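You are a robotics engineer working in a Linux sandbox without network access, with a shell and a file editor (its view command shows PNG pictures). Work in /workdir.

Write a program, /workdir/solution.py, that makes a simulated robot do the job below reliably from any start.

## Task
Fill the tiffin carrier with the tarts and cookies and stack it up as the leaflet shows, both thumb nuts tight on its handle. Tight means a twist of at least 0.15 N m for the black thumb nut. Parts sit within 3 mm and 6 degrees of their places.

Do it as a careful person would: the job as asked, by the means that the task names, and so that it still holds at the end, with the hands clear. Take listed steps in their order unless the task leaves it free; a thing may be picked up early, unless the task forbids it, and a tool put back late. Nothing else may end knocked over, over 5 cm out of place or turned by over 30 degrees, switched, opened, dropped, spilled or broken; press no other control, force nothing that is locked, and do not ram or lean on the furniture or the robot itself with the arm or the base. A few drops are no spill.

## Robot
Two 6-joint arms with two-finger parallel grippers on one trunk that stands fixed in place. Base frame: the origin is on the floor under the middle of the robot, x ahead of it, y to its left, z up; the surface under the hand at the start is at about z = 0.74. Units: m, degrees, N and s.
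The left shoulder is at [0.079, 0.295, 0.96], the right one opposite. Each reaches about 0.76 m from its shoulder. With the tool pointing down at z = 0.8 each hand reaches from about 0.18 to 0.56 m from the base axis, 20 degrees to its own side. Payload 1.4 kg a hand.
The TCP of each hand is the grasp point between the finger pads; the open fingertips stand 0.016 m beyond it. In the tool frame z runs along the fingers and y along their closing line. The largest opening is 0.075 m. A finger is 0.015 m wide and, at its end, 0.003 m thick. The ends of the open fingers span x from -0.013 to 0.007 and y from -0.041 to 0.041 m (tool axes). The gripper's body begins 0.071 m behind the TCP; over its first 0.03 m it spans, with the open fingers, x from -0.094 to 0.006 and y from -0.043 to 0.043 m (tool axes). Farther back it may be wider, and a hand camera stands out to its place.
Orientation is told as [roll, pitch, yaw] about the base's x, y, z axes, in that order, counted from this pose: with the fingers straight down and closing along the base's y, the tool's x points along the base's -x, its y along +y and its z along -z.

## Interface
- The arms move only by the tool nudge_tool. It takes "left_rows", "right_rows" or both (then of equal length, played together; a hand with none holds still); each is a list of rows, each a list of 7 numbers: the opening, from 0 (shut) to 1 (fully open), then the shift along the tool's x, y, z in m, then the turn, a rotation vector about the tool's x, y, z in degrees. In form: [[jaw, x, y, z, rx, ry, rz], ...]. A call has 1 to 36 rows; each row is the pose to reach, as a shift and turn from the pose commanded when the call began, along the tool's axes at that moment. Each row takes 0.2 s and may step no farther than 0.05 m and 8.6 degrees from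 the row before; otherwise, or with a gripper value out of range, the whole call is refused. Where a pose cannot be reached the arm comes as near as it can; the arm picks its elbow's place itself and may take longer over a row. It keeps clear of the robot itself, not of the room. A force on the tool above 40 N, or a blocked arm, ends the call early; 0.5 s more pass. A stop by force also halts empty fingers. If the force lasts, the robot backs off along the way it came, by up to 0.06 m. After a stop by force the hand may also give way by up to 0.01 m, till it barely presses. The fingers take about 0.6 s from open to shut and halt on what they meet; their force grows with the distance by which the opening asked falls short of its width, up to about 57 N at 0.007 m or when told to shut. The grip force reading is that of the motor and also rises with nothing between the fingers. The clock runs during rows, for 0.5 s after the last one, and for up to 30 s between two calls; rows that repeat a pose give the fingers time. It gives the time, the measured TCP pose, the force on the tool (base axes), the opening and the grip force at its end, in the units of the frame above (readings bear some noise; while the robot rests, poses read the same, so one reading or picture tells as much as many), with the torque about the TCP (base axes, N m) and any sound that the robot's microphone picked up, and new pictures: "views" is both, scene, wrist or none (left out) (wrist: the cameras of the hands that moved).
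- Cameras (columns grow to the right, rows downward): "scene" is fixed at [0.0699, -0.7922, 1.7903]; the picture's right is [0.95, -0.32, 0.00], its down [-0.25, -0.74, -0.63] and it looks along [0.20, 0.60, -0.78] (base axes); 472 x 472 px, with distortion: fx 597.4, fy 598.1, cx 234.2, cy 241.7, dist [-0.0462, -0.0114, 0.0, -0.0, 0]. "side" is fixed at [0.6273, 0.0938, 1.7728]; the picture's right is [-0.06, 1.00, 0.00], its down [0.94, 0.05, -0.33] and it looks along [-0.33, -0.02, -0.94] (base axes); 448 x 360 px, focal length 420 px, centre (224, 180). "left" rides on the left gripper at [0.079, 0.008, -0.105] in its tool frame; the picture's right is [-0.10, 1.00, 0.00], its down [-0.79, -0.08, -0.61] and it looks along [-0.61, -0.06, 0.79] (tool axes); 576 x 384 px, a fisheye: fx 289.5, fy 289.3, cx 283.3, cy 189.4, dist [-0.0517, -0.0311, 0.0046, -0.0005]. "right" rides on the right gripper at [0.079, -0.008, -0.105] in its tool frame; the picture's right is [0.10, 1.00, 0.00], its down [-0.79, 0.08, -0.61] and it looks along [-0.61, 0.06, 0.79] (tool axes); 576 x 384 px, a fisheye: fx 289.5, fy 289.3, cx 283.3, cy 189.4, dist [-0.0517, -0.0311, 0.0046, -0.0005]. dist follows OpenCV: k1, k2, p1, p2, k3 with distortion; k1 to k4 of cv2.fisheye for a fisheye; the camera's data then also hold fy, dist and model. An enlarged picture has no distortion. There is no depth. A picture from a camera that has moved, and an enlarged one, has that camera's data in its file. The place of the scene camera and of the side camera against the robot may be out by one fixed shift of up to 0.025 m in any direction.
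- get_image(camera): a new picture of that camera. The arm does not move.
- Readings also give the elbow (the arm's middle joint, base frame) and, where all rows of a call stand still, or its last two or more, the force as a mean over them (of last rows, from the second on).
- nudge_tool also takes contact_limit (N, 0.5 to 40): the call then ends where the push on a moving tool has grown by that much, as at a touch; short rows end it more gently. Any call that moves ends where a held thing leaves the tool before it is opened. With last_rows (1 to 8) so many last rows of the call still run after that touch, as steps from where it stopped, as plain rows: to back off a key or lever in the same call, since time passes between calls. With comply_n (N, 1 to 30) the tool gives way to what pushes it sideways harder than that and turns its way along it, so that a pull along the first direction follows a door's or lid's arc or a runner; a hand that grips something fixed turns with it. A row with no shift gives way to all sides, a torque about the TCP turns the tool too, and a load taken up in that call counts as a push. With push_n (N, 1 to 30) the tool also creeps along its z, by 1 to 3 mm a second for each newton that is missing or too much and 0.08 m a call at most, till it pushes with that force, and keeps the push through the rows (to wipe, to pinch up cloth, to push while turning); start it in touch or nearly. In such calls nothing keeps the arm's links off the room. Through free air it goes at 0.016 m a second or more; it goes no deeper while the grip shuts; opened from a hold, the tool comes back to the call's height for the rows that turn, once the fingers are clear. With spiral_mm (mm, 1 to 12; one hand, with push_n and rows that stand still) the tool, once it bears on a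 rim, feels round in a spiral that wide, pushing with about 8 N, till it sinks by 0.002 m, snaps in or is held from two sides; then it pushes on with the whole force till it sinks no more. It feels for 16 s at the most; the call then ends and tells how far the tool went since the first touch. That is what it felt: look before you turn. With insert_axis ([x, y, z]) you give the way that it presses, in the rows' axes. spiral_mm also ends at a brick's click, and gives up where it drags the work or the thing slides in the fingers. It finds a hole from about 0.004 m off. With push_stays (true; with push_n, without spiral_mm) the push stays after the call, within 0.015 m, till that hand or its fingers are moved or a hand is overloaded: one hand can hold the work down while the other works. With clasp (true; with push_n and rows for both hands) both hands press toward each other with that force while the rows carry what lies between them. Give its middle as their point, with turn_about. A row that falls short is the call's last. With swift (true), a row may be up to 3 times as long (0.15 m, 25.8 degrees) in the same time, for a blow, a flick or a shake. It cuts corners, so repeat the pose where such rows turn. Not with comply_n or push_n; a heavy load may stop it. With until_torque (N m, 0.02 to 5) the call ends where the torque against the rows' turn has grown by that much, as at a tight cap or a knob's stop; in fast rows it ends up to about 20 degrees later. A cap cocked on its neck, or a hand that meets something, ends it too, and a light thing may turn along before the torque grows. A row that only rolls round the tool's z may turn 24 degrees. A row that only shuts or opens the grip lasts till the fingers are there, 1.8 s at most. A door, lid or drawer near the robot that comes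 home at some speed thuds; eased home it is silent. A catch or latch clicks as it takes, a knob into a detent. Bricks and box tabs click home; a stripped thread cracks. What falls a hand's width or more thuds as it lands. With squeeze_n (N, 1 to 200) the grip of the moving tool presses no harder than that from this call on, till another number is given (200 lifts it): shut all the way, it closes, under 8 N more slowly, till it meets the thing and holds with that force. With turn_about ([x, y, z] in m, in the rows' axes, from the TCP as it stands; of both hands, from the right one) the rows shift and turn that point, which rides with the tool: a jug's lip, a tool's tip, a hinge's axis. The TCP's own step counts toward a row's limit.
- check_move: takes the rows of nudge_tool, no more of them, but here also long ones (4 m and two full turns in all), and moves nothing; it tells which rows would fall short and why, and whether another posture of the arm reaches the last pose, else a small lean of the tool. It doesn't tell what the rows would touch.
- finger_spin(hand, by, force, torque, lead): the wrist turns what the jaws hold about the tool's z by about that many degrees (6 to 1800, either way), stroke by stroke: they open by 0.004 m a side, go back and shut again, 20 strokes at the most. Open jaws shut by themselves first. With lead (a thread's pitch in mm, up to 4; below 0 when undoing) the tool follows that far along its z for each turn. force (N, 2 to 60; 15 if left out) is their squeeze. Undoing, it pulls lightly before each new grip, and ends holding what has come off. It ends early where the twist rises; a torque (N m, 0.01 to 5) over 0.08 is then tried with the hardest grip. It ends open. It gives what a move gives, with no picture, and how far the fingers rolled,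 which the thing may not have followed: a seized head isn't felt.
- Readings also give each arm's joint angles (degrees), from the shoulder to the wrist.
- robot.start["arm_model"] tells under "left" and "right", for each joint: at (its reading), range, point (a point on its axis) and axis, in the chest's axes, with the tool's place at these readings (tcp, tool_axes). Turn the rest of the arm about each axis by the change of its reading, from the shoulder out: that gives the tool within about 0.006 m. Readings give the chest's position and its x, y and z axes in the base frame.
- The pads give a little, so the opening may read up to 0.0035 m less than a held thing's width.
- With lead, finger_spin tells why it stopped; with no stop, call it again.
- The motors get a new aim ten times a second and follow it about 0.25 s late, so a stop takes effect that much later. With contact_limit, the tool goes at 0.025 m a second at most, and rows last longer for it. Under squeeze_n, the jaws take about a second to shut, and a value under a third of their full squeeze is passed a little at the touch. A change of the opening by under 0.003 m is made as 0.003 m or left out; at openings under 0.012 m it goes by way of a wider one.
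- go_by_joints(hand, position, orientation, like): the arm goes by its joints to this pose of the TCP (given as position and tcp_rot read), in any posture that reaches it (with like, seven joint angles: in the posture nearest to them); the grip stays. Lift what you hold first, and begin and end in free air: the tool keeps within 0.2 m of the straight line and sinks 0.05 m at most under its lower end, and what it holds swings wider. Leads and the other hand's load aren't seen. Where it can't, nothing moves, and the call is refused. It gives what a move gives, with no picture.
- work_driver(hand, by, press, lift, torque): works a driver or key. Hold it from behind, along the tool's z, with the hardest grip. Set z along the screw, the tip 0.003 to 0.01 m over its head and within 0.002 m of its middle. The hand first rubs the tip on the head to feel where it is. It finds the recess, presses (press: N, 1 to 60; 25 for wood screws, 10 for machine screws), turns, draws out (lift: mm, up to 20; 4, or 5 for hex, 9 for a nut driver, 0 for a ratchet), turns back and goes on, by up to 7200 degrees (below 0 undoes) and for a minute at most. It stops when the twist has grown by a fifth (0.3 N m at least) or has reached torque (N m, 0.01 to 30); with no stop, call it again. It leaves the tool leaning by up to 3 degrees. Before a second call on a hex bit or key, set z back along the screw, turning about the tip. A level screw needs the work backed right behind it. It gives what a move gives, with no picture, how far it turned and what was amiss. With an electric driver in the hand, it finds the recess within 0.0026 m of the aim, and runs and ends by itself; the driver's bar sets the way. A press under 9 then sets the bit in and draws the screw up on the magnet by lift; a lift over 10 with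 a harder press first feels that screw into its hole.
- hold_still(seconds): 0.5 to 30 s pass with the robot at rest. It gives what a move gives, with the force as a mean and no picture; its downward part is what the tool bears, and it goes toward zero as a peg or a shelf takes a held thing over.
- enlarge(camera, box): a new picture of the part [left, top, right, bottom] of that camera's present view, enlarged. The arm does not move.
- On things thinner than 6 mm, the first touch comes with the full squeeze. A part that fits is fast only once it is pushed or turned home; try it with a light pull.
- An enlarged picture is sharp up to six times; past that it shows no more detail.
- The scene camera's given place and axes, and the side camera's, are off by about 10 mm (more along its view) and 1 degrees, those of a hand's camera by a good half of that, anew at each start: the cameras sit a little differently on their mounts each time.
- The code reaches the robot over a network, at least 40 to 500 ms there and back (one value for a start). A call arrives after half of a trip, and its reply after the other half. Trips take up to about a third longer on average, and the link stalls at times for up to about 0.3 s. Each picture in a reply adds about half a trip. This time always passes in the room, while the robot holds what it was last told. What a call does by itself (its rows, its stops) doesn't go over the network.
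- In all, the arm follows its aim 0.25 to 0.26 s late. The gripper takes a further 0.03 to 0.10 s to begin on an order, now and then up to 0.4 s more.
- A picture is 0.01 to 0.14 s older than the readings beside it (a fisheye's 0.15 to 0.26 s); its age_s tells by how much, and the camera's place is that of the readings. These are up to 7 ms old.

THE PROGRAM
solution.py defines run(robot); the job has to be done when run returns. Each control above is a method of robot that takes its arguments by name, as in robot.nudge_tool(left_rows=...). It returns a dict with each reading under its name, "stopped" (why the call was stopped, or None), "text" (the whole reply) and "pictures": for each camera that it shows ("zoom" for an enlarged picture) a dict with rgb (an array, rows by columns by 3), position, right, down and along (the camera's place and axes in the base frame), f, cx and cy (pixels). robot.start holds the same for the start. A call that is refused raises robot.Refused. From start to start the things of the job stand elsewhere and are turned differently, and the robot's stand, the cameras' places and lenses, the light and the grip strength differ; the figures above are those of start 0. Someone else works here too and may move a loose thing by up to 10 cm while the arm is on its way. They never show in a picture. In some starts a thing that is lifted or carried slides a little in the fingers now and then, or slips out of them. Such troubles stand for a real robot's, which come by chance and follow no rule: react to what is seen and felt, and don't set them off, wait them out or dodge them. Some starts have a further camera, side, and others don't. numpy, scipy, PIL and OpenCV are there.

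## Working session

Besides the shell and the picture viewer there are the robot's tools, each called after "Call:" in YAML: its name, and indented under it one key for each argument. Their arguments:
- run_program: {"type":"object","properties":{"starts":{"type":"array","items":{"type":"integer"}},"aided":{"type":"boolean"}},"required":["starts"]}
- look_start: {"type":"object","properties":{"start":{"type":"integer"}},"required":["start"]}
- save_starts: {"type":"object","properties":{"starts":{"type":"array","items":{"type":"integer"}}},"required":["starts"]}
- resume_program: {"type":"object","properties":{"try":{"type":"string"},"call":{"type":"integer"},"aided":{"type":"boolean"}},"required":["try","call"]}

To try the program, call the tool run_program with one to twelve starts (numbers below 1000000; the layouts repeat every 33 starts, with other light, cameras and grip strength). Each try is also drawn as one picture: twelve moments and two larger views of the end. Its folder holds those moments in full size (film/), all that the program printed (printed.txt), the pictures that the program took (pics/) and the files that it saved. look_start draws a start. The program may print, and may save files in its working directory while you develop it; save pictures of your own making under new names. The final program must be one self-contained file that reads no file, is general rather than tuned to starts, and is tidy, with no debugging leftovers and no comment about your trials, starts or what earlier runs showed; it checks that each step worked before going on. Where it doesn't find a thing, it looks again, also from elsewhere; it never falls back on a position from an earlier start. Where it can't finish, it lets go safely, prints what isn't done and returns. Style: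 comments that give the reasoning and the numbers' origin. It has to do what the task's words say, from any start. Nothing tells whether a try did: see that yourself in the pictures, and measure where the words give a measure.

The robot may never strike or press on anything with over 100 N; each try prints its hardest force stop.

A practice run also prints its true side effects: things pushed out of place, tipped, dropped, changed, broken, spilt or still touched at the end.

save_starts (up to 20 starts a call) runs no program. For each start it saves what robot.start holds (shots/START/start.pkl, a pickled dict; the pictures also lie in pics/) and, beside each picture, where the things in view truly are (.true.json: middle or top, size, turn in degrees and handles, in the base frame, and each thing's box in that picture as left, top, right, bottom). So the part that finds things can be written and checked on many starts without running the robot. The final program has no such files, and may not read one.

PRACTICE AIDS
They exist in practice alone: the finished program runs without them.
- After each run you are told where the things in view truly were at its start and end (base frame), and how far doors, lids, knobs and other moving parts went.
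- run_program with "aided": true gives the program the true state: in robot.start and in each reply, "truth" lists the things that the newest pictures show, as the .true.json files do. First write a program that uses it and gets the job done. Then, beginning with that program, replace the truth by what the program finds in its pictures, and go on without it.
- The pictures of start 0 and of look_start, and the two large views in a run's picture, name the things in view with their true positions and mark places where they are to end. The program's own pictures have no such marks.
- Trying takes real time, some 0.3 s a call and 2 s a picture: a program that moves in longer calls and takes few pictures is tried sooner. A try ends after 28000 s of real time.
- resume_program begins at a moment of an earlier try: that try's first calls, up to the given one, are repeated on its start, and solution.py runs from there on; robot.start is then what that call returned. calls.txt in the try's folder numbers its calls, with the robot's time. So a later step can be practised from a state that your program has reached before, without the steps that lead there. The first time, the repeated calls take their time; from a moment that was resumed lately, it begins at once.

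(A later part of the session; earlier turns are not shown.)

```bash
cd /workdir && cat src/g_room.py src/h_plan.py src/l_run.py
```

```text
# ---------------------------------------------------------------------------------------------
# What stands where, and the ways through it.
# ---------------------------------------------------------------------------------------------
# The robot's own body with the margin that check_move keeps: the beam, and a column under each shoulder.
BODY = np.concatenate([np.c_[centres, np.full(len(centres), radius)] for centres, radius in (
    (grid([0.155], span(0.55, 0.01), np.linspace(0.807, 0.84, 4)), 0.01),
    (grid(np.arange(0.03, 0.15, 0.02), span(0.56, 0.02), [0.835]), 0.015),
    (grid([0.06], [-0.3, 0.3], np.arange(0.85, 1.06, 0.03)), 0.055))])
# Where the left hand looks from (point, yaw, tilt); the right one mirrors it. Together they show each
# place within reach at least twice, over the height of the finished carrier, from postures of all kinds.
LOOKOUTS = (((0.24, 0.28, 0.96), 0, 0), ((0.25, 0.07, 0.96), -10, 0), ((0.28, 0.2, 0.96), 0, -15), ((0.40, 0.10, 0.96), 30, 5),
            ((0.48, 0.08, 1.0), -40, 25), ((0.40, 0.35, 0.96), -60, 0), ((0.48, 0.28, 1.02), 0, 20), ((0.48, 0.36, 0.96), 55, 15))
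REST = (0.2, 0.47, 0.97), 50, 0
LARGE = (*TIERS, "lid", "handle")
KINDS = {name: "tier" if name in TIERS else name for name in LARGE}
# Where each part's underside comes to lie, above the base's.
LEVELS = {name: z * MM for name, z in zip((*LARGE, "nut"), (8, 38, 68, 97.6, 105.3, 112))}
SURE = 0.2  # a small part's doubt stays under this unless it lies oddly


class Room:
    def __init__(self, robot):
        self.arms = [Arm(robot, side) for side in ("left", "right")]
        self.carrier = None  # the base with all that is stacked on it
        self.stacked = []  # the names of those parts
        self.filling = []  # the poses, in the carrier's frame, of the pastries in the open tier
        self.loose = []
        self.mirages = []  # places where a small part seemed to be, and a close look showed none
        self.clutter, self.board, self.bare = np.zeros((0, 4)), None, None

    def other(self, arm):
        return self.arms[1 - self.arms.index(arm)]

    def things(self, but=None):
        filling = [Thing("filling", "pastry", self.carrier.T @ T) for T in self.filling]
        return [t for t in (self.carrier, *self.loose, *filling) if t and t is not but]

    def balls(self, but=None):
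        return np.concatenate([BODY, self.clutter] + [t.balls() for t in self.things(but)])

    def neighbours(self, thing, view):
        """The things that may hide a piece of this one in the view."""
        sight = line(view.eye, thing.middle)[0]
        return [t for t in self.things(thing) if norm(sight - t.middle).min() < t.shape.radius + thing.shape.radius]

    def in_carrier(self, thing):
        return thing is not self.carrier and norm((thing.middle - pos(self.carrier.T))[:2]) < 50 * MM

    def floor_under(self, thing):
        if self.in_carrier(thing) and self.stacked and self.stacked[-1] in TIERS:
            return self.carrier.T[2, 3] + LEVELS[self.stacked[-1]] + TIER_FLOOR
        return TABLE + BOARD_HEIGHT * self.board[cell_of(thing.middle)]

    @staticmethod
    def own_pose(arm, point, yaw, tilt):
        side = 1 if arm.side == "left" else -1
        return tool(np.multiply(point, [1, side, 1]), yaw * side, tilt)

    def way_to(self, arm, goal, opening, berth):
        """Three legs of poses: straight up, across by the joints at the least height that is clear, and straight down."""
        start, load, balls = arm.T, arm.load, self.balls(arm.load)
        balls[len(BODY):, 3] += berth
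        hands = {Gripper.at(arm.width), Gripper.at(arm.width if load else opening)}

        def clear(T):
            if any(hand.lowest(T) < TABLE + 0.02 or hand.clearance(T, near_balls(balls, pos(T))) < 0.012 for hand in hands):
                return False
            if not load:
                return True
            there = load.at(T @ arm.held)
            under, own = balls[norm(balls[:, :2] - there.middle[:2]) < load.shape.radius + 0.015 + berth], there.balls()
            return (under[:, 2] + under[:, 3]).max(initial=TABLE) + 0.012 < (own[:, 2] - own[:, 3]).min()

        for height in np.arange(min(start[2, 3], goal[2, 3]), 1.1, 0.015):
            up, down = ([arm.within_reach(lifted(T, h)) for h in np.arange(0, max(height - T[2, 3], 0) + 0.01, 0.015)]
                        for T in (start, goal))
            a, b = arm.angles_for(up[-1]), arm.angles_for(down[-1])
            across = [arm.pose_at(angles) for angles in np.linspace(a, b, 2 + int(abs(b - a).max() / 2.5))]
            if all(map(clear, across)):
                return up[1:], across[1:], down[-2::-1]

    def route(self, arm, goal, opening):
        """Go to goal leg by leg, since the arm cuts corners. It sags on the way, so things get 12 mm more berth if they can."""
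        legs = self.way_to(arm, goal, opening, 0.012) or self.way_to(arm, goal, opening, 0.0)
        if not legs:
            raise Failed("there is no clear way for the %s hand" % arm.side)
        for k, leg in enumerate(legs):
            last = not any(legs[k + 1:])
            if leg and not arm.follow(leg[:-1] + [goal] if last else leg, rest=0, shake=last):
                raise Failed("the %s hand was stopped on its way: %s" % (arm.side, arm.reply["stopped"]))
            arm.opening = opening  # the fingers spread only once they are up

    def go(self, arm, goal, opening=None):
        """Go to goal with the other hand out of the way, and have the fingers at this opening there."""
        self.park(self.other(arm))
        d, opening = gap(arm.T, goal), opening or arm.opening
        if norm(d[:3]) < 0.012 and norm(d[3:]) < 10:
            arm.opening = opening
            arm.follow([goal], rest=0, shake=True)
        else:
            self.route(arm, goal, opening)

    def park(self, arm):
        rest = self.own_pose(arm, *REST)
        if norm(pos(rest) - pos(arm.T)) > 0.03:
            self.route(arm, rest, arm.opening)

    def tour(self, sway):
        """A picture from each lookout; sway shifts them all, for another look."""
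        pictures = []
        for arm in self.arms:
            for point, yaw, tilt in LOOKOUTS:
                self.go(arm, arm.within_reach(self.own_pose(arm, np.add(point, [0, 0.04 * sway, 0]), yaw + 20 * sway, tilt)), OPEN)
                pictures.append((arm, arm.picture()))
        return pictures

    def first_survey(self):
        """Calibrate the cameras and the arms, and find everything."""
        pictures = []
        for sway in (0, 1, -1):
            pictures += self.tour(sway)
            for arm in self.arms:
                arm.find_mount([picture for owner, picture in pictures if owner is arm])
                arm.set_errors(np.zeros(9))
            views = [arm.view_of(picture, OPEN) for arm, picture in pictures]
            align_views(self.arms, views)
            found = find_things(views, ("base", *LARGE))
            if sum(not t.small for t in found) == 6:
                break
        sure = [t for t in found if t.doubt < SURE]
        if not any(t.name == "base" for t in sure):
            raise Failed("the carrier's base is not to be seen")
        adjust(self.arms, views, sure)
        self.carrier = next(t for t in found if t.name == "base")
        self.clutter, self.board, self.bare = find_clutter(views, sure)
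        self.take_stock([t for t in found if t is not self.carrier])

    def survey(self, sway):
        """Find again all that stands on the table."""
        views = [arm.view_of(picture, OPEN) for arm, picture in self.tour(sway)]
        top = LEVELS[(*LARGE, "nut")[min(len(self.stacked), 3)]]
        for carrier in find_again(self.carrier, top, views):
            self.carrier.T = min(carrier.T @ SYMMETRIES["base"], key=lambda T: norm(gap(T, self.carrier.T)[3:]))
        self.take_stock(find_things(views, [name for name in LARGE if name not in self.stacked], [self.carrier]))

    def take_stock(self, found):
        for thing in found:
            if thing.small:
                thing.T = flat([*pos(thing.T)[:2], self.floor_under(thing)])
                thing.doubt += any(norm(thing.middle[:2] - xy) < 0.01 for xy in self.mirages)
        # The carrier may hide a part from the lookouts, so one that was there is kept in mind till a close look rules it out.
        for known in self.loose:
            again = any(norm(t.middle - known.middle) < 0.02 if known.small else t.name == known.name for t in found)
            if known.doubt <= SURE and not again and not self.in_carrier(known):
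                known.doubt = SURE
                found.append(known)
        self.loose = found


# ---------------------------------------------------------------------------------------------
# Choosing the arm, the grasp and, where one move will not do, a place on the table in between.
# ---------------------------------------------------------------------------------------------
HOVER, CLOSE = 45 * MM, 14 * MM  # the heights over a grasp from which the part is looked at
MIDDLE = np.array([0.41, 0.0])  # here both hands reach well from many sides
# A small part let go at up to 24 degrees falls upright. One that stood on its head is laid on its side first.
LEANS = {0: 0, 12: 0.7, 24: 3, 82: 25, 88: 26, 94: 28, 100: 34}
# The places of the pastries: in the middle of each of a tier's four compartments, 31.5 mm from its axis.
COMPARTMENTS = [shift(a * 22.3 * MM, b * 22.3 * MM, TIER_FLOOR) for a in SIDES for b in SIDES]


class Move:
    """An arm takes a part that stands at the pose start and sets it at end."""

    def __init__(self, cost=np.inf, arm=None, grasp=None, start=None, end=None):
        self.cost, self.arm, self.grasp, self.start, self.end = cost, arm, grasp, start, end


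class Planner(Room):
    def on_carrier(self, thing, T):
        """Whether T is a small part's place in a tier or on a rod."""
        return thing.small and norm((pos(T) - pos(self.carrier.T))[:2]) < ROD_X + 5 * MM

    def opening_for(self, thing, grasp):
        return grasp.parting if self.on_carrier(thing, thing.T) else grasp.opening

    def takes(self, thing, T):
        """All the ways to take the thing at pose T, the cheapest first."""
        starts, moves, inside = T @ SYMMETRIES[thing.kind], [], self.on_carrier(thing, T)
        balls = self.balls(thing)
        balls = near_balls(balls, pos(T)) if thing.small else balls
        for arm in self.arms:
            for grasp in GRASPS[thing.kind]:
                poses, opening = starts @ grasp.T, self.opening_for(thing.at(T), grasp)
                cost, i = best_pose(arm, poses, opening, balls, HOVER, grasp.cost + (slant_cost(poses) if inside else 0))
                if i is not None:
                    moves.append(Move(cost, arm, grasp, starts[i]))
        return sorted(moves, key=lambda move: move.cost)

    def best_move(self, thing, takes, ends, rise, extra=0.0):
        """The cheapest move to one of the poses ends, to which the thing comes down from rise above."""
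        balls, inside, best = near_balls(self.balls(thing), pos(ends[0]), 0.33), self.on_carrier(thing, ends[0]), Move()
        for take in takes:
            if take.cost >= best.cost:
                break
            poses = ends @ take.grasp.T
            costs = extra + (slant_cost(poses) if inside else 0)
            cost, i = best_pose(take.arm, poses, take.grasp.parting, balls, rise, costs, most=best.cost - take.cost)
            if i is not None:
                best = Move(take.cost + cost, take.arm, take.grasp, take.start, ends[i])
        return best

    def free_places(self, thing, yaws, count):
        """Rows of cost and pose for places on the bare table with room for the thing, the nearest to the middle first."""
        free = self.bare & ~footprint([t for t in self.things(thing) if not self.in_carrier(t)], 0)
        room = cv2.distanceTransform(free.astype(np.uint8), cv2.DIST_L2, 5) * CELL
        spots, rows = GROUND[::4, ::4][room[::4, ::4] > 0.03], []
        for yaw, cost in yaws.items():
            balls = moved_balls(turn(z=yaw), thing.shape.balls[::3])
            spare = (room[cell_of(spots[:, None] + balls[:, :2])] - balls[:, 3]).min(1)
            costs = cost + (norm(spots - MIDDLE) / 0.08) ** 2 + (np.maximum(0.035 - spare, 0) / 0.015) ** 2
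            rows += [(c, flat([*xy, TABLE], yaw)) for c, xy in zip(costs[spare > 0.012], spots[spare > 0.012])]
        chosen = []
        for cost, T in sorted(rows, key=lambda row: row[0]):
            if len(chosen) < count and all(norm(gap(T, other) * [25, 25, 0, 0, 0, 0.04]) > 1 for _, other in chosen):
                chosen.append((cost, T))
        return chosen

    def move_aside(self, thing, takes, ends=None, rise=0.0):
        """The best move to the table, costed with the move from there to one of the poses ends, if these are given."""
        poses, extra, best = SYMMETRIES[thing.kind], 0.0, Move()
        if thing.small:
            leaning = [resting(thing.at(turn(y=s * a) @ shift(*-thing.shape.middle)), 0).T for a in LEANS for s in SIDES]
            poses, extra = np.concatenate([ROUND @ T for T in leaning]), np.repeat(list(LEANS.values()), 2 * len(ROUND))
        yaws = dict.fromkeys([0] if thing.small else range(0, 180, 30), 0.0)
        for cost, place in self.free_places(thing, yaws, 5 if thing.small else 8):
            move = self.best_move(thing, takes, place @ poses, HOVER, extra)
            if move.cost < best.cost:
                move.cost += 0.1 * cost
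                if ends is not None:
                    move.cost += self.best_move(thing, self.takes(thing, place), ends, rise).cost
                best = min(best, move, key=lambda m: m.cost)
        return best

    def viewpoints(self, point):
        """Arms and poses from which to look steeply down on a point: the best, then others from other sides."""
        # The point is to lie midway between the fingertips and the picture's far edge, 18 degrees off the fingers' way.
        sight = turn(y=-18)[:3, 2]
        poses = np.concatenate([shift(*point) @ ROUND @ tool([0, 0, 0], 0, tilt) @ shift(*-(CAMERA + distance * sight))
                                for distance in (0.17, 0.21, 0.25) for tilt in (-10, *TILTS)])
        balls, eyes = near_balls(self.balls(), point, 0.4), poses[:, :3, :3] @ CAMERA + poses[:, :3, 3] - point
        extra = 8 * (1 - unit(eyes)[:, 2]) + 10 * norm(eyes)
        while True:
            (_, i), arm = min(((best_pose(arm, poses, OPEN, balls, 0.0, extra, point), arm) for arm in self.arms), key=lambda o: o[0][0])
            if i is None:
                return
            yield arm, poses[i]
            extra[poses[:, :3, 1] @ poses[i, :3, 1] > 0.7] = np.inf


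# ---------------------------------------------------------------------------------------------
# The whole job, and getting over setbacks.
# ---------------------------------------------------------------------------------------------
SETBACKS = 7  # a step is given up after so many


class Job(Fastener):
    def open_steps(self):
        """The leaflet's steps that are still to do, each in words and as a piece of work toward it."""
        steps = [(self.carrier, "finding the parts", self.first_survey), (self.seated, "setting the base ready", self.seat_base)]
        for k, name in enumerate(LARGE):
            steps.append((name in self.stacked, "the %s" % (name + " tier" if name in TIERS else name), partial(self.stack, name)))
            if name in TIERS:
                steps.append((self.filled > k, "the four %s pastries" % PASTRIES[k], partial(self.fill, PASTRIES[k])))
        steps += [(len(self.nuts) == 2, "putting on the nuts", self.start_nut), (self.tight, "tightening the nuts", self.fasten)]
        return [(words, work) for done, words, work in steps if not done]

    def empty_hands(self):
        for arm in self.arms:
            if arm.load:
                arm.grip(0)  # time for the fingers to close if the part has gone
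                if not arm.holds():
                    self.loose, arm.load = [t for t in self.loose if t is not arm.load], None
            if arm.opening == 0 and not arm.load:
                arm.grip(min(arm.width + 9 * MM, OPEN))
        for arm in self.arms:
            if arm.load:
                self.check_load(arm, arm.look(arm.load.corners(15 * MM)))
                move = self.move_aside(arm.load, [Move(0.0, arm, arm.grasp)])
                self.put_down(arm, move.end if move.arm else arm.origin)

    def recover(self, sway):
        """Set down what is held and find out how things stand, on the table and on the carrier."""
        self.empty_hands()
        if not self.carrier:
            return
        self.survey(sway)
        for name in LARGE[len(self.stacked):][:1]:
            # The part that is due and isn't on the table may have slid down the rods.
            if self.filled >= min(len(self.stacked), 3) and all(t.name != name for t in self.loose):
                self.check_stacked(self.go_to_see(raised(self.carrier.T, LEVELS[name] + 0.01)), name)
        if self.stacked and self.stacked[-1] in TIERS:
            self.review()
        if "handle" in self.stacked:
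            for owner in self.arms:
                self.nuts.setdefault(owner, ROD_TOP - 8 * MM)
                if not self.look_at_nut(self.go_to_see(self.nut_of(owner).T), owner):
                    del self.nuts[owner]

    def go_to_see(self, T):
        for arm, pose in self.viewpoints(pos(T)):
            self.go(arm, pose, OPEN)
            return arm
        raise Failed("no hand can get a view of the carrier")

    def do(self, troubles):
        """Work through the steps; troubles are the errors that count as a setback."""
        setbacks, sound = {}, True
        while self.open_steps():
            words, work = self.open_steps()[0]
            try:
                if sound:
                    work()
                else:
                    self.recover(sway=setbacks.get(words, 1) % 3 - 1)
                sound = True
            except troubles as trouble:
                print("Setback with %s: %s." % (words, trouble))
                setbacks[words], sound = setbacks.get(words, 0) + 1, False
                if setbacks[words] > SETBACKS:
                    return

    def withdraw(self, troubles):
        for action in [self.empty_hands] * 3 + [partial(self.park, arm) for arm in self.arms]:
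            try:
                action()
            except troubles as trouble:
                print("Setback in withdrawing: %s." % trouble)


def run(robot):
    job, troubles = Job(robot), (Failed, robot.Refused)
    job.do(troubles)
    job.withdraw(troubles)
    undone = [words for words, _ in job.open_steps()]
    print("Not done: %s." % ", ".join(undone) if undone else "The carrier is filled and stacked, and both nuts are tight.")
```

```bash
cd /workdir && cat src/k_nuts.py; cat dev/hook0.py dev/hook1.py dev/x15.py; cat dev/p.sh
```

```text
# ---------------------------------------------------------------------------------------------
# The nuts. Each hand turns the nut on its own side, in strokes about the rod with the fingers
# tilted, so that the hand passes over the handle and stays in its own half.
# ---------------------------------------------------------------------------------------------
NUT_OPENING = 32 * MM
NUT_SEAT = shift(ROD_X, 0, LEVELS["nut"])
STROKE_STEP = 7.5
PITCH = 1 * MM  # as measured: six turns take a nut from the top of the thread to its seat
# Twists as read (N m). A free nut reads 0.05, for the joints' friction, give or take 0.025. A light grip of 12 N
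# slips at 0.15, before the carrier would turn along. Tight is the task's 0.15 beyond free, and as much again to be safe.
LIGHT, HARD, SNUG, TIGHT = 12, 45, 0.125, 0.31


def stroke_table():
    """For each tilt, the tool's poses round a nut, clockwise, and which of them clear the handle and the other hand."""
    shape = stack_on(stack_on(SHAPES["base"], "lid", shift(z=LEVELS["lid"])), "handle", shift(z=LEVELS["handle"]))
    balls, hand, table = shape.balls[norm(shape.balls[:, :2] - [ROD_X, 0]) > 13 * MM], Gripper.at(NUT_OPENING), {}
    for tilt in (35, 42, 50, 60):
        poses = np.array([Grasp((0, 0, 12), yaw, tilt, 6.5, 0, 0).T for yaw in np.arange(360, 0, -STROKE_STEP)])
        table[tilt] = poses, np.array([hand.clearance(T, balls) > 3 * MM and apply(T, hand.corners)[:, 0].min() > 6 * MM
                                       for T in NUT_SEAT @ poses])
    return table


STROKES = stroke_table()


def own_end(arm, T):
    """The carrier's pose T, turned by half if need be, so that this arm's rod is on its x axis."""
    return T if (T[1, 0] > 0) == (arm.side == "left") else T @ turn(z=180)


def best_stroke(arm, T):
    """The tool's poses, in the nut's frame, along the best stroke on a carrier at T; and its length in degrees."""
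    best = 0, []
    for tilt, (poses, clear) in STROKES.items():
        world = own_end(arm, T) @ NUT_SEAT @ poses
        run = []
        for pose, ok in zip(poses, clear & (np.minimum(arm.margin(world), arm.margin(raised(world, 0.025))) > 6)):
            run = run + [pose] if ok else []
            # Past 100 degrees a stroke gains little, and a steep hand sees and feels better than a flat one.
            worth = min(STROKE_STEP * (len(run) - 1), 100) * (1 - tilt / 100)
            if worth > best[0]:
                best = worth, run
    return best[1]


class Fastener(Stacker):
    def __init__(self, robot):
        super().__init__(robot)
        self.nuts = {}  # for each arm, the height of its nut on the rod
        self.seated = self.tight = False

    def stroke_length(self, T):
        return STROKE_STEP * (min(len(best_stroke(arm, T)) for arm in self.arms) - 1)

    def seat_base(self):
        """A hand can't turn a nut that lies far off behind the handle, so such a base is first set nearer and crosswise."""
        base = self.carrier
        present = self.stroke_length(base.T)
        if present >= 60 and base.T[0, 3] < 0.55:
            self.seated = True
            return
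        takes, best = self.takes(base, base.T), Move()
        for cost, place in self.free_places(base, {90 + d: (d / 15) ** 2 for d in span(30, 5)}, 12):
            if self.stroke_length(place) >= min(present + 15, 60):
                best = min(best, self.best_move(base, takes, place @ SYMMETRIES["base"], HOVER, cost), key=lambda m: m.cost)
        if best.arm:
            self.pick(base, best)
            self.put_down(best.arm, best.end)
            if not self.look_at_part(best.arm, base):
                raise Lost("the base is not where it was set down")
        self.seated = True

    def nut_of(self, arm):
        return Thing("nut", "nut", own_end(arm, self.carrier.T) @ shift(ROD_X, 0, self.nuts[arm]))

    def things(self, but=None):
        return super().things(but) + [self.nut_of(arm) for arm in self.nuts]

    def start_nut(self):
        """Slip a nut over a free rod, down to where the thread begins."""
        seats = {arm: inv(self.carrier.T) @ own_end(arm, self.carrier.T) @ NUT_SEAT for arm in self.arms if arm not in self.nuts}
        arm, place = self.fetch("nut", list(seats.values()), ROD_TOP - LEVELS["nut"] + BERTH)
        owner, thing = min(seats, key=lambda a: norm(pos(seats[a]) - pos(place))), arm.load
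        self.thread(arm, place)
        self.let_go(arm)
        self.loose.remove(thing)
        self.nuts[owner] = ROD_TOP - 8 * MM  # it slides on so far
        if not self.look_at_nut(arm, owner) or self.nuts[owner] > ROD_TOP - 3 * MM:
            del self.nuts[owner]
            raise Lost("the nut did not stay on its rod")

    def look_at_nut(self, arm, owner):
        """Measure how high the owner's nut is on its rod, and tell whether it is there at all."""
        view = self.look_at_carrier(arm, self.nut_of(owner))
        nut = self.nut_of(owner)
        seen = refit(nut, view, [0.4, 0.4, 3, 0.3, 0.3, 0.3], grid([0], [0], span(8 * MM, 0.5 * MM), [0], [0], [0]), [self.carrier])
        self.nuts[owner] = (inv(self.carrier.T) @ nut.T)[2, 3]
        return seen

    def stroke_poses(self, arm, most):
        """The middle part, most degrees long at the most, of the best stroke on this arm's nut."""
        run = best_stroke(arm, self.carrier.T)
        if len(run) < 3:
            raise Failed("the %s hand cannot turn its nut" % arm.side)
        count = min(len(run), 1 + round(most / STROKE_STEP))
        return [self.nut_of(arm).T @ T for T in run[(len(run) - count) // 2:][:count]]

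    def straddle(self, arm, most):
        """Set the open fingers about the arm's nut at the beginning of a stroke, and give the stroke."""
        first = self.stroke_poses(arm, most)[0]
        d = gap(arm.T, first)
        if norm(d[:3]) > 8 * MM or norm(d[3:]) > 12:
            self.route(arm, raised(first, 25 * MM), NUT_OPENING)
            self.look_at_nut(arm, arm)
            arm.follow([self.stroke_poses(arm, most)[0]], pace=0.008, rest=0, shake=True)
        if not self.look_at_nut(arm, arm):
            raise Failed("the nut is not to be seen on its rod")
        poses = self.stroke_poses(arm, most)
        arm.follow([poses[0]], pace=0.008, rest=0, shake=True)
        arm.settle(poses[0], within=0.8 * MM, tries=2)
        return poses

    @staticmethod
    def twist(arm):
        return arm.reply[arm.side + "_ft_torque"][2]

    def run_down(self):
        """Spin the nuts down with a light grip till they are snug.

        One nut seated well ahead of the other would tip the lid up at the other rod, so the higher one goes next.
        """
        last_turns = dict.fromkeys(self.arms, 0.0)  # made where the seat seems less than a turn away
        for _ in range(60):
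            arm = max((arm for arm in self.arms if last_turns[arm] < 2), key=self.nuts.get, default=None)
            if not arm:
                return
            poses = self.straddle(arm, 100)
            turns, free_turns = STROKE_STEP * (len(poses) - 1) / 360, (self.nuts[arm] - LEVELS["nut"]) / PITCH - 0.8
            for _ in range(np.clip(int(free_turns / turns), 1, 4)):
                arm.opening = 0
                arm.play_poses(poses[0], poses + poses[-1:] * 2, squeeze_n=LIGHT)
                if free_turns < 0:
                    last_turns[arm] += 2 if self.twist(arm) > SNUG else turns
                arm.opening = NUT_OPENING
                arm.play_poses(poses[-1], poses[::-1])
                self.nuts[arm] -= turns * PITCH
        raise Failed("the nuts do not go down their threads")

    def hold_nut(self, arm):
        """Take hold of the arm's nut at the beginning of a short stroke, and give the stroke."""
        poses = self.straddle(arm, 55)
        arm.grip(0, squeeze_n=LIGHT)
        if abs(arm.width - 22.5 * MM) > 3 * MM:
            raise Failed("the %s hand did not close on its nut" % arm.side)
        return poses

    def wrench(self, arm, poses):
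        """Turn the held nut step by step along the stroke, let go of it, and tell whether it came tight."""
        arm.grip(0, squeeze_n=HARD)
        for k in range(1, len(poses)):
            arm.play_poses(poses[k - 1], [poses[k]] * 3)
            tight = self.twist(arm) > TIGHT
            if tight:
                break
        arm.play_poses(poses[k], [poses[k - 1]] * 2)  # the wrist is wound up by more than this step
        arm.opening = NUT_OPENING
        arm.play_poses(poses[k - 1], poses[k - 1:k] * 2 + poses[k - 1::-1])
        return tight

    def tighten(self):
        """Tighten each nut while the other hand holds the carrier by the other; then try the first one again."""
        strokes = {arm: self.hold_nut(arm) for arm in self.arms}
        for arm in (*self.arms, self.arms[0]):
            for _ in range(8):
                tight = self.wrench(arm, strokes[arm])
                strokes[arm] = self.hold_nut(arm)
                if tight:
                    break
            else:
                raise Failed("the %s nut does not come tight" % arm.side)
        for arm in self.arms:
            arm.grip(NUT_OPENING)
            arm.follow([raised(arm.T, 25 * MM)], pace=0.01)

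    def fasten(self):
        for arm in self.arms:
            self.park(arm)
        self.run_down()
        self.tighten()
        self.tight = True
# ---- development only ----
import pickle, time
np.set_printoptions(suppress=True, linewidth=200, precision=2)
CALLS = open('calls.log', 'w') if 'STARTS' not in globals() and 'Fake' not in globals() and 'src' not in globals() else None
class Spy:
    def __init__(s, robot, start=None, n=0):
        s.robot = robot; s.start = start or robot.start; s.Refused = robot.Refused; s.n = n
    def __getattr__(s, name):
        if name.startswith('__') or name == 'robot': raise AttributeError(name)
        def f(**kw):
            r = getattr(s.robot, name)(**kw); s.n += 1; s.last = r
            if name == 'nudge_tool':
                for q in ('left', 'right'):
                    if q + '_rows' in kw: CALLS.write('%d %s rows %d pos %s rot %s F %s w %.1f gf %.1f %s\n' % (s.n, q, len(kw[q + '_rows']), r[q + '_position'], r[q + '_tcp_rot'], r[q + '_ft_force'], r[q + '_grip_width'] * 1000, r[q + '_grip_force'], {k: v for k, v in kw.items() if 'rows' not in k} or '')); CALLS.flush()
            odd = [l for l in r['text'].split('\n') if l and not l.startswith(('t:', 'left_', 'right_', 'chest ', 'left joints allow', 'right joints allow', 'stops so far'))]
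            if odd and name not in ('enlarge', 'get_image'): print('  [%d %s] %s' % (s.n, name, ' | '.join(odd)[:400]))
            return r
        return f
SHOTS = []
def overlay(view, things, name, others=True):
    im = view.rgb.copy()
    im[view.blocked > 0] = im[view.blocked > 0] * 0.7 + np.array([0, 0, 60])
    for k, t in enumerate(things):
        X = apply(t.T, t.outline(view, [o for o in things if o is not t and others], spacing=4)[0])
        for a in view.project(X): cv2.circle(im, tuple(np.round(a * 16).astype(int)), 13, [(0, 255, 0), (255, 0, 255), (0, 255, 255)][k % 3], -1, cv2.LINE_AA, 4)
    cv2.putText(im, name, (4, 14), 0, 0.5, (255, 0, 0), 1, cv2.LINE_AA)
    cv2.imwrite('o_%s.jpg' % name, im[..., ::-1], [1, 92])
    return im
def d6(A, B):
    d = gap(A, B); return np.r_[d[:3] * 1000, d[3:]]
def p6(T): return np.r_[pos(T) * 1000, Rotation.from_matrix(T[:3, :3]).as_euler('xyz', degrees=True)]
def state(a, tag=''):
    r = a.reply; print(tag, 'n', a.robot.n, 'T', p6(a.T @ TOOL_DOWN), 'F', r[a.side + '_ft_force'], 'Tq', r[a.side + '_ft_torque'], 'w', a.width, r[a.side + '_grip_force'])
# ---- development only: logging and checkpoints ----
import os, glob, builtins
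VERBOSE = False
RESUME = None
LOG = open('log.txt', 'w')
def log(*a): builtins.print(*a, file=LOG); LOG.flush()
_print = builtins.print
def print(*a, **k): log(*a)
def f1(x): return ' '.join('%.1f' % v for v in np.ravel(x))
CUR = {}
def make(robot):
    if RESUME:
        J, n, start = pickle.load(open(RESUME, 'rb')); spy = Spy(robot, start, n)
        for a in J.arms: a.robot = spy; a.take(robot.start)
    else:
        J = Job(Spy(robot))
    CUR['J'] = J; return J
def checkpoint(J):
    spy = J.arms[0].robot; keep = [(a.robot, a.reply) for a in J.arms]
    for a in J.arms: a.robot = None; a.reply = None
    try: open('ck_%04d.pkl' % spy.n, 'wb').write(dumps((J, spy.n, spy.start)))
    finally:
        for a, (r, q) in zip(J.arms, keep): a.robot = r; a.reply = q
import io, sys, types
_mod = types.ModuleType('sol'); sys.modules['sol'] = _mod
for _k, _c in list(globals().items()):
    if isinstance(_c, type) and _c.__module__ == Thing.__module__ and _k != 'Thing': _c.__module__ = 'sol'; setattr(_mod, _k, _c)
Thing.__module__ = 'sol'; _mod.Thing = Thing
dumps = pickle.dumps
def N(): return CUR['J'].arms[0].robot.n
_fit = fit
def fit(thing, views, spread, others=(), steps=None, blur=0.7 * MM):
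    T, s = _fit(thing, views, spread, others, steps, blur); CUR['fit'] = T, s; return T, s
_refit = refit
def refit(thing, view, spread, steps, others=()):
    T0 = thing.T; ok = _refit(thing, view, spread, steps, others); T, s = CUR['fit']
    log('   %d fit %s %.2f d %s%s' % (N(), thing.name, s, f1(d6(T0, T)), '' if ok else '  FAILED'))
    tr = CUR['J'].arms[0].robot.last.get('truth'); C = CUR['J'].carrier
    if tr and thing.kind == 'pastry':
        tr = tr['things'] if isinstance(tr, dict) else tr
        base = [t for t in tr if 'base' in t['name']]; m = apply(T, [0, 0, .0107])
        if base: CUR['base'] = np.array(base[0]['centre']) - [0, 0, .063]
        if 'base' in CUR and norm(m[:2] - pos(C.T)[:2]) < .07:
            e = min(((m - pos(C.T)) - (np.array(t['centre']) - CUR['base']) for t in tr), key=norm); w = unit(m - view.eye)
            log('        vs truth %s along %.1f' % (f1(e * 1000), e @ w * 1000))
    view.drawn = getattr(view, 'drawn', []) + [thing.at(T)]
    overlay(view, view.drawn[-3:], '%04d' % N())
    return ok
_examine = examine
def examine(thing, view, others=()):
    t0 = time.time(); r = _examine(thing, view, others); overlay(view, [r[0]], '%04d' % N())
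    d = dict(view.__dict__, arm=types.SimpleNamespace(table_tint=view.arm.table_tint), edge_maps={}, log=None, drawn=[])
    open('e_%04d_%d.pkl' % (N(), len(glob.glob('e_%04d*' % N()))), 'wb').write(dumps((thing, d, others, r)))
    log('   %d examine %s doubt %.2f -> %s lean %.0f score %.2f lead %.2f d %s (%.1fs)' % (N(), thing.name, thing.doubt, r[0].name, lean(r[0].T), r[1], r[2], f1((r[0].middle - thing.middle) * 1000), time.time() - t0)); return r
def wrap_method(cls, name, before=None, after=None):
    f = getattr(cls, name)
    def g(s, *a, **k):
        if before: before(s, *a, **k)
        t0 = time.time(); r = f(s, *a, **k); CUR['dt'] = time.time() - t0
        if after: after(s, r, *a, **k)
        return r
    setattr(cls, name, g)
_follow = Arm.follow
def follow(a, path, *p, **k):
    r = _follow(a, path, *p, **k); d = d6(path[-1] @ shift(*TIP), a.T @ shift(*TIP))
    CALLS.write('      follow %s off %s\n' % ('shake' if k.get('shake') else '', f1(d))); return r
Arm.follow = follow
def yt(T): return 'yaw %.0f tilt %.0f' % (heading(np.cross(T[:3, 1], UP)), math.degrees(math.atan2(T[:3, 2] @ unit(np.cross(T[:3, 1], UP)), -T[2, 2])))
wrap_method(Handler, 'pick', lambda s, t, m: log(' %d pick %s at %s lean %.0f %s cost %.1f %s -> %s' % (N(), t.name, f1(pos(t.T) * 1000), lean(t.T), m.arm.side, m.cost, yt(m.start @ m.grasp.T), m.end is not None and '%s lean %.0f %s' % (f1(pos(m.end) * 1000), lean(m.end), yt(m.end @ m.grasp.T)))))
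wrap_method(Arm, 'grip', None, lambda a, r, o, *p, **k: log('   %d grip %.1f -> %.1f F %.1f' % (N(), o * 1000, a.width * 1000, a.reply[a.side + '_grip_force'])))
wrap_method(Handler, 'refit_load', None, lambda s, r, a, v, *p, **k: log('      in hand', f1(d6(inv(a.grasp.T), a.held))))
wrap_method(Stacker, 'misses', None, lambda s, r, t, p: log('      misses', f1(r * 1000)))
def inside_truth(J):
    tr = J.arms[0].robot.last.get('truth')
    if not tr: return ''
    tr = tr['things'] if isinstance(tr, dict) else tr
    base = [t for t in tr if 'base' in t['name']]
    if not base: return 'no base of %d' % len(tr)
    B = inv(flat(base[0]['centre'], base[0]['yaw'])); P = [apply(B, t['centre']) * 1000 for t in tr if 'tart' in t['name'] or 'cookie' in t['name']]
    return 'TRUE base %s %s offs %s' % (base[0]['centre'][:2], base[0]['yaw'], f1([norm(abs(p[:2]) - 22.3) for p in P if norm(p[:2]) < 55]))
wrap_method(Fastener, 'look_at_nut', None, lambda s, r, a, o: log('      nut %s %.2f carrier %s %s' % (o.side, s.nuts[o] * 1000, f1(p6(s.carrier.T)), inside_truth(s))))
wrap_method(Stacker, 'look_at_work', None, lambda s, r, a: a.load.kind != 'pastry' and log('      ', inside_truth(s)))
wrap_method(Job, 'stroke_poses', None, lambda s, r, a, m: CUR.__setitem__('stroke', '%s %s .. %s' % (a.side, yt(r[0]), yt(r[-1]))))
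wrap_method(Job, 'straddle', None, lambda s, r, a, m: log('    stroke', CUR['stroke']))
_tw = Job.twist
def twist(arm): r = _tw(arm); log('      twist %s %.3f w %.1f %s F %s' % (arm.side, r, arm.width * 1000, yt(arm.T), f1(arm.reply[arm.side + '_ft_force']))); return r
Job.twist = staticmethod(twist)
wrap_method(Room, 'take_stock', None, lambda s, r, f: log(' stock', f1(p6(s.carrier.T)[[0, 1, 5]]), '; '.join('%s %s %.2f' % (t.name, f1(pos(t.T) * 1000), t.doubt) for t in s.loose)))
wrap_method(Handler, 'let_go', lambda s, a: a.load.kind == 'pastry' and s.in_carrier(a.load) and log('      SET %s %s %s' % (a.load.name, f1(pos(inv(s.carrier.T) @ a.load.T) * 1000), yt(a.T))))
wrap_method(Job, 'put_in', None, lambda s, r, *a: s.filling and log('      AFTER', f1(pos(s.filling[-1]) * 1000)))
for _n in ('put_in', 'stack', 'review', 'start_nut', 'run_down', 'seat_base', 'first_survey', 'recover', 'tighten'):
    wrap_method(Job, _n, (lambda n: lambda s, *a, **k: (checkpoint(s) if n != 'first_survey' else 0, log('=====', n, [x for x in a if isinstance(x, str)], N())))(_n))
wrap_method(Job, 'review', None, lambda s, r, *a: log('   filling', ' | '.join(f1(pos(T) * 1000) for T in s.filling), ' off:', ' | '.join(f1(pos(inv(s.carrier.T) @ t.T) * 1000) for t in s.loose if s.in_carrier(t))))
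def print(*a, **k):
    log(*a)
    if str(a[0]).startswith(('Setback', 'Not done', 'The carrier')): _print(N(), *a)
def run(robot):
    job, troubles = make(robot), (Failed, robot.Refused)
    if globals().get('BEFORE'): BEFORE(job)
    job.do(troubles)
    job.withdraw(troubles)
    undone = [words for words, _ in job.open_steps()]
    print("Not done: %s." % ", ".join(undone) if undone else "The carrier is filled and stacked, and both nuts are tight.")
#!/bin/bash
# p.sh RUN from to
awk -v a=$2 -v b=$3 '{n=$1; if ($1=="=====") n=$NF; gsub(/\[/,"",n)} n+0>=a && !f {f=1} n+0>b && f {exit} f' /workdir/runs/$1/log.txt | cut -c1-${W:-200} | grep -v "${X:-^ stock}"
```

```bash
cd /workdir && for s in 68 92 69 83 77 78 98 70 88; do echo "=== $s"; grep -n "Setback\|Not done\|nudge_tool\]" runs/043_start$s/log.txt | cut -c1-230 | head -14; done
```

```text
=== 68
228:Setback with the four pineapple pastries: the carrier is not at its place.
249:Setback with the four pineapple pastries: the carrier is not at its place.
270:Setback with the four pineapple pastries: the carrier is not at its place.
291:Setback with the four pineapple pastries: the carrier is not at its place.
312:Setback with the four pineapple pastries: the carrier is not at its place.
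350:Setback with the four pineapple pastries: the carrier is not at its place.
359:  [565 nudge_tool] stopped in row 10 (left hand): the arm was blocked; the commanded pose is now the measured one
360:Setback with the four pineapple pastries: the left hand was stopped on its way: stopped in row 10 (left hand): the arm was blocked; the commanded pose is now the measured one.
533:Setback with the four pineapple pastries: the carrier is not at its place.
538:  [832 nudge_tool] stopped in row 10 (left hand): the arm was blocked; the commanded pose is now the measured one
539:Setback in withdrawing: the left hand was stopped on its way: stopped in row 10 (left hand): the arm was blocked; the commanded pose is now the measured one.
546:Not done: the four pineapple pastries, the yellow tier, the four chocolate pastries, the pink tier, the four cashew pastries, the lid, the handle, putting on the nuts, tightening the nuts.
=== 92
452:Setback with the four chocolate pastries: the carrier is not at its place.
540:Setback with the four chocolate pastries: no chocolate is to be seen.
572:Setback with the four chocolate pastries: the carrier is not at its place.
578:  [738 nudge_tool] stopped in row 10 (left hand): the arm was blocked; the commanded pose is now the measured one
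579:Setback with the four chocolate pastries: the left hand was stopped on its way: stopped in row 10 (left hand): the arm was blocked; the commanded pose is now the measured one.
610:Setback with the four chocolate pastries: the carrier is not at its place.
616:  [815 nudge_tool] stopped in row 10 (left hand): the arm was blocked; the commanded pose is now the measured one
617:Setback with the four chocolate pastries: the left hand was stopped on its way: stopped in row 10 (left hand): the arm was blocked; the commanded pose is now the measured one.
652:Setback with the four chocolate pastries: the carrier is not at its place.
688:Setback with the four chocolate pastries: the carrier is not at its place.
696:  [974 nudge_tool] stopped in row 11 (left hand): the arm was blocked; the commanded pose is now the measured one
697:Setback in withdrawing: the left hand was stopped on its way: stopped in row 11 (left hand): the arm was blocked; the commanded pose is now the measured one.
708:Not done: the four chocolate pastries, the pink tier, the four cashew pastries, the lid, the handle, putting on the nuts, tightening the nuts.
=== 69
70:  [104 nudge_tool] stopped in row 5 (left hand): the force on the tool changed by as much as was asked; the commanded pose now lies on the row's line, as far along as the tool got
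146:Setback with the four pineapple pastries: the carrier is not at its place.
162:  [258 nudge_tool] stopped in row 15 (left hand): the force on the tool passed its limit at 40 N (the readings are from after the stop); the commanded pose is now the measured one
163:Setback with the four pineapple pastries: the left hand was stopped on its way: stopped in row 15 (left hand): the force on the tool passed its limit at 40 N (the readings are from after the stop); the commanded pose is now th
182:  [311 nudge_tool] stopped in row 8 (left hand): the force on the tool passed its limit at 40 N (the readings are from after the stop); the commanded pose is now the measured one
183:Setback with the four pineapple pastries: the hand met something over the pineapple.
202:  [358 nudge_tool] stopped in row 4 (left hand): the force on the tool passed its limit at 40 N (the readings are from after the stop); the commanded pose is now the measured one
203:Setback with the four pineapple pastries: the hand met something over the pineapple.
263:  [456 nudge_tool] stopped in row 8 (left hand): the held thing left the tool; the commanded pose is now the measured one
264:Setback with the four pineapple pastries: the pineapple slipped in the fingers.
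416:  [700 nudge_tool] stopped in row 3 (left hand): the force on the tool passed its limit at 40 N (the readings are from after the stop); the commanded pose is now the measured one
417:  [701 nudge_tool] stopped in row 4 (left hand): the force on the tool passed its limit at 40 N (the readings are from after the stop); the commanded pose is now the measured one
418:  [702 nudge_tool] stopped in row 7 (left hand): the force on the tool passed its limit at 40 N (the readings are from after the stop); the commanded pose is now the measured one
419:  [703 nudge_tool] stopped in row 4 (left hand): the force on the tool passed its limit at 40 N (the readings are from after the stop); the commanded pose is now the measured one
=== 83
273:  [364 nudge_tool] right hand out of reach, approached as far as the arm can: row 1 (row 1: the arm can't take that pose from this posture; short by 0.005 m and 0.0 degrees)
292:Setback with the four pineapple pastries: the carrier is not at its place.
294:  [426 nudge_tool] heard: thud, thud
298:Setback with the four pineapple pastries: the carrier is not at its place.
339:Setback with the four pineapple pastries: the carrier is not at its place.
385:  [590 nudge_tool] stopped in row 12 (left hand): the held thing left the tool; the commanded pose is now the measured one
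386:Setback with the four pineapple pastries: the pineapple slipped in the fingers.
421:Setback with the four pineapple pastries: something lies where the pineapple was to go.
453:  [770 nudge_tool] stopped in row 16 (right hand): the arm was blocked (hand on something outside); the commanded pose is now the measured one
454:Setback with the four pineapple pastries: the hand met something over the pineapple.
481:  [851 nudge_tool] stopped in row 4 (right hand): the arm was blocked (hand on something outside); the commanded pose is now the measured one
485:Setback with the four pineapple pastries: the fingers did not close on the pineapple.
521:Setback with the four pineapple pastries: the pineapple is not at its place.
522:Not done: the four pineapple pastries, the yellow tier, the four chocolate pastries, the pink tier, the four cashew pastries, the lid, the handle, putting on the nuts, tightening the nuts.
=== 77
216:Setback with the four pineapple pastries: the pineapple is not at its place.
462:  [553 nudge_tool] right hand out of reach, approached as far as the arm can: row 2 (row 2: the arm would meet the robot's body; short by 0.015 m and 0.0 degrees)
464:  [555 nudge_tool] right hand out of reach, approached as far as the arm can: row 1 (row 1: the arm would meet the robot's body; short by 0.004 m and 0.0 degrees)
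465:  [556 nudge_tool] right hand out of reach, approached as far as the arm can: row 1 (row 1: the arm would meet the robot's body; short by 0.011 m and 0.0 degrees)
466:  [557 nudge_tool] right hand out of reach, approached as far as the arm can: row 1 (row 1: the arm would meet the robot's body; short by 0.01 m and 0.0 degrees)
467:  [558 nudge_tool] right hand out of reach, approached as far as the arm can: row 1 (row 1: the arm would meet the robot's body; short by 0.01 m and 0.0 degrees)
468:  [559 nudge_tool] right hand out of reach, approached as far as the arm can: row 1 (row 1: the arm would meet the robot's body; short by 0.012 m and 0.0 degrees)
470:  [561 nudge_tool] right hand out of reach, approached as far as the arm can: row 1 (row 1: the arm would meet the robot's body; short by 0.005 m and 0.0 degrees)
471:  [562 nudge_tool] right hand out of reach, approached as far as the arm can: row 1 (row 1: the arm would meet the robot's body; short by 0.01 m and 0.0 degrees)
472:  [563 nudge_tool] right hand out of reach, approached as far as the arm can: row 1 (row 1: the arm would meet the robot's body; short by 0.009 m and 0.0 degrees)
473:  [564 nudge_tool] right hand out of reach, approached as far as the arm can: row 1 (row 1: the arm would meet the robot's body; short by 0.009 m and 0.0 degrees)
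474:  [565 nudge_tool] right hand out of reach, approached as far as the arm can: row 1 (row 1: the arm would meet the robot's body; short by 0.009 m and 0.0 degrees)
478:Setback with the four chocolate pastries: the fingers did not close on the chocolate.
532:  [661 nudge_tool] right hand out of reach, approached as far as the arm can: row 2 (row 2: the arm would meet the robot's body; short by 0.018 m and 0.0 degrees)
=== 78
419:Setback with the four pineapple pastries: no hand can bring the pineapple to its place.
444:Setback with the four pineapple pastries: no pineapple is to be seen.
469:Setback with the four pineapple pastries: no pineapple is to be seen.
488:Setback with the four pineapple pastries: no pineapple is to be seen.
514:Setback with the four pineapple pastries: no pineapple is to be seen.
539:Setback with the four pineapple pastries: no pineapple is to be seen.
563:Setback with the four pineapple pastries: no pineapple is to be seen.
591:Setback with the four pineapple pastries: no pineapple is to be seen.
592:Not done: the four pineapple pastries, the yellow tier, the four chocolate pastries, the pink tier, the four cashew pastries, the lid, the handle, putting on the nuts, tightening the nuts.
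=== 98
913:  [1014 nudge_tool] stopped in row 10 (left hand): the held thing left the tool; the commanded pose is now the measured one
914:Setback with the four cashew pastries: the cashew slipped in the fingers.
=== 70
948:  [1055 nudge_tool] right hand out of reach, approached as far as the arm can: row 13 (row 13: the arm would meet the other arm; short by 0.002 m and 10.0 degrees)
957:  [1079 nudge_tool] right hand out of reach, approached as far as the arm can: row 13 (row 13: the arm would meet the other arm; short by 0.001 m and 6.0 degrees)
966:  [1102 nudge_tool] right hand out of reach, approached as far as the arm can: row 14 (row 14: the arm would meet the other arm; short by 0.001 m and 8.0 degrees)
975:  [1124 nudge_tool] right hand out of reach, approached as far as the arm can: row 14 (row 14: the arm would meet the other arm; short by 0.001 m and 6.0 degrees)
985:  [1134 nudge_tool] right hand out of reach, approached as far as the arm can: row 14 (row 14: the arm would meet the other arm; short by 0.001 m and 7.0 degrees)
990:  [1140 nudge_tool] right hand out of reach, approached as far as the arm can: row 14 (row 14: the arm would meet the other arm; short by 0.001 m and 8.0 degrees)
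1001:  [1152 nudge_tool] right hand out of reach, approached as far as the arm can: row 14 (row 14: the arm would meet the other arm; short by 0.001 m and 8.0 degrees)
1012:  [1164 nudge_tool] right hand out of reach, approached as far as the arm can: row 14 (row 14: the arm would meet the other arm; short by 0.002 m and 7.0 degrees)
1028:  [1181 nudge_tool] right hand out of reach, approached as far as the arm can: row 14 (row 14: the arm would meet the other arm; short by 0.001 m and 9.0 degrees) | stopped in row 14 (right hand): the held thing left the tool
1037:  [1192 nudge_tool] right hand out of reach, approached as far as the arm can: row 13 (row 13: the arm would meet the other arm; short by 0.001 m and 7.0 degrees)
1043:  [1198 nudge_tool] right hand out of reach, approached as far as the arm can: row 13 (row 13: the arm would meet the other arm; short by 0.001 m and 6.0 degrees)
1054:  [1210 nudge_tool] right hand out of reach, approached as far as the arm can: row 13 (row 13: the arm would meet the other arm; short by 0.001 m and 10.0 degrees)
=== 88
```

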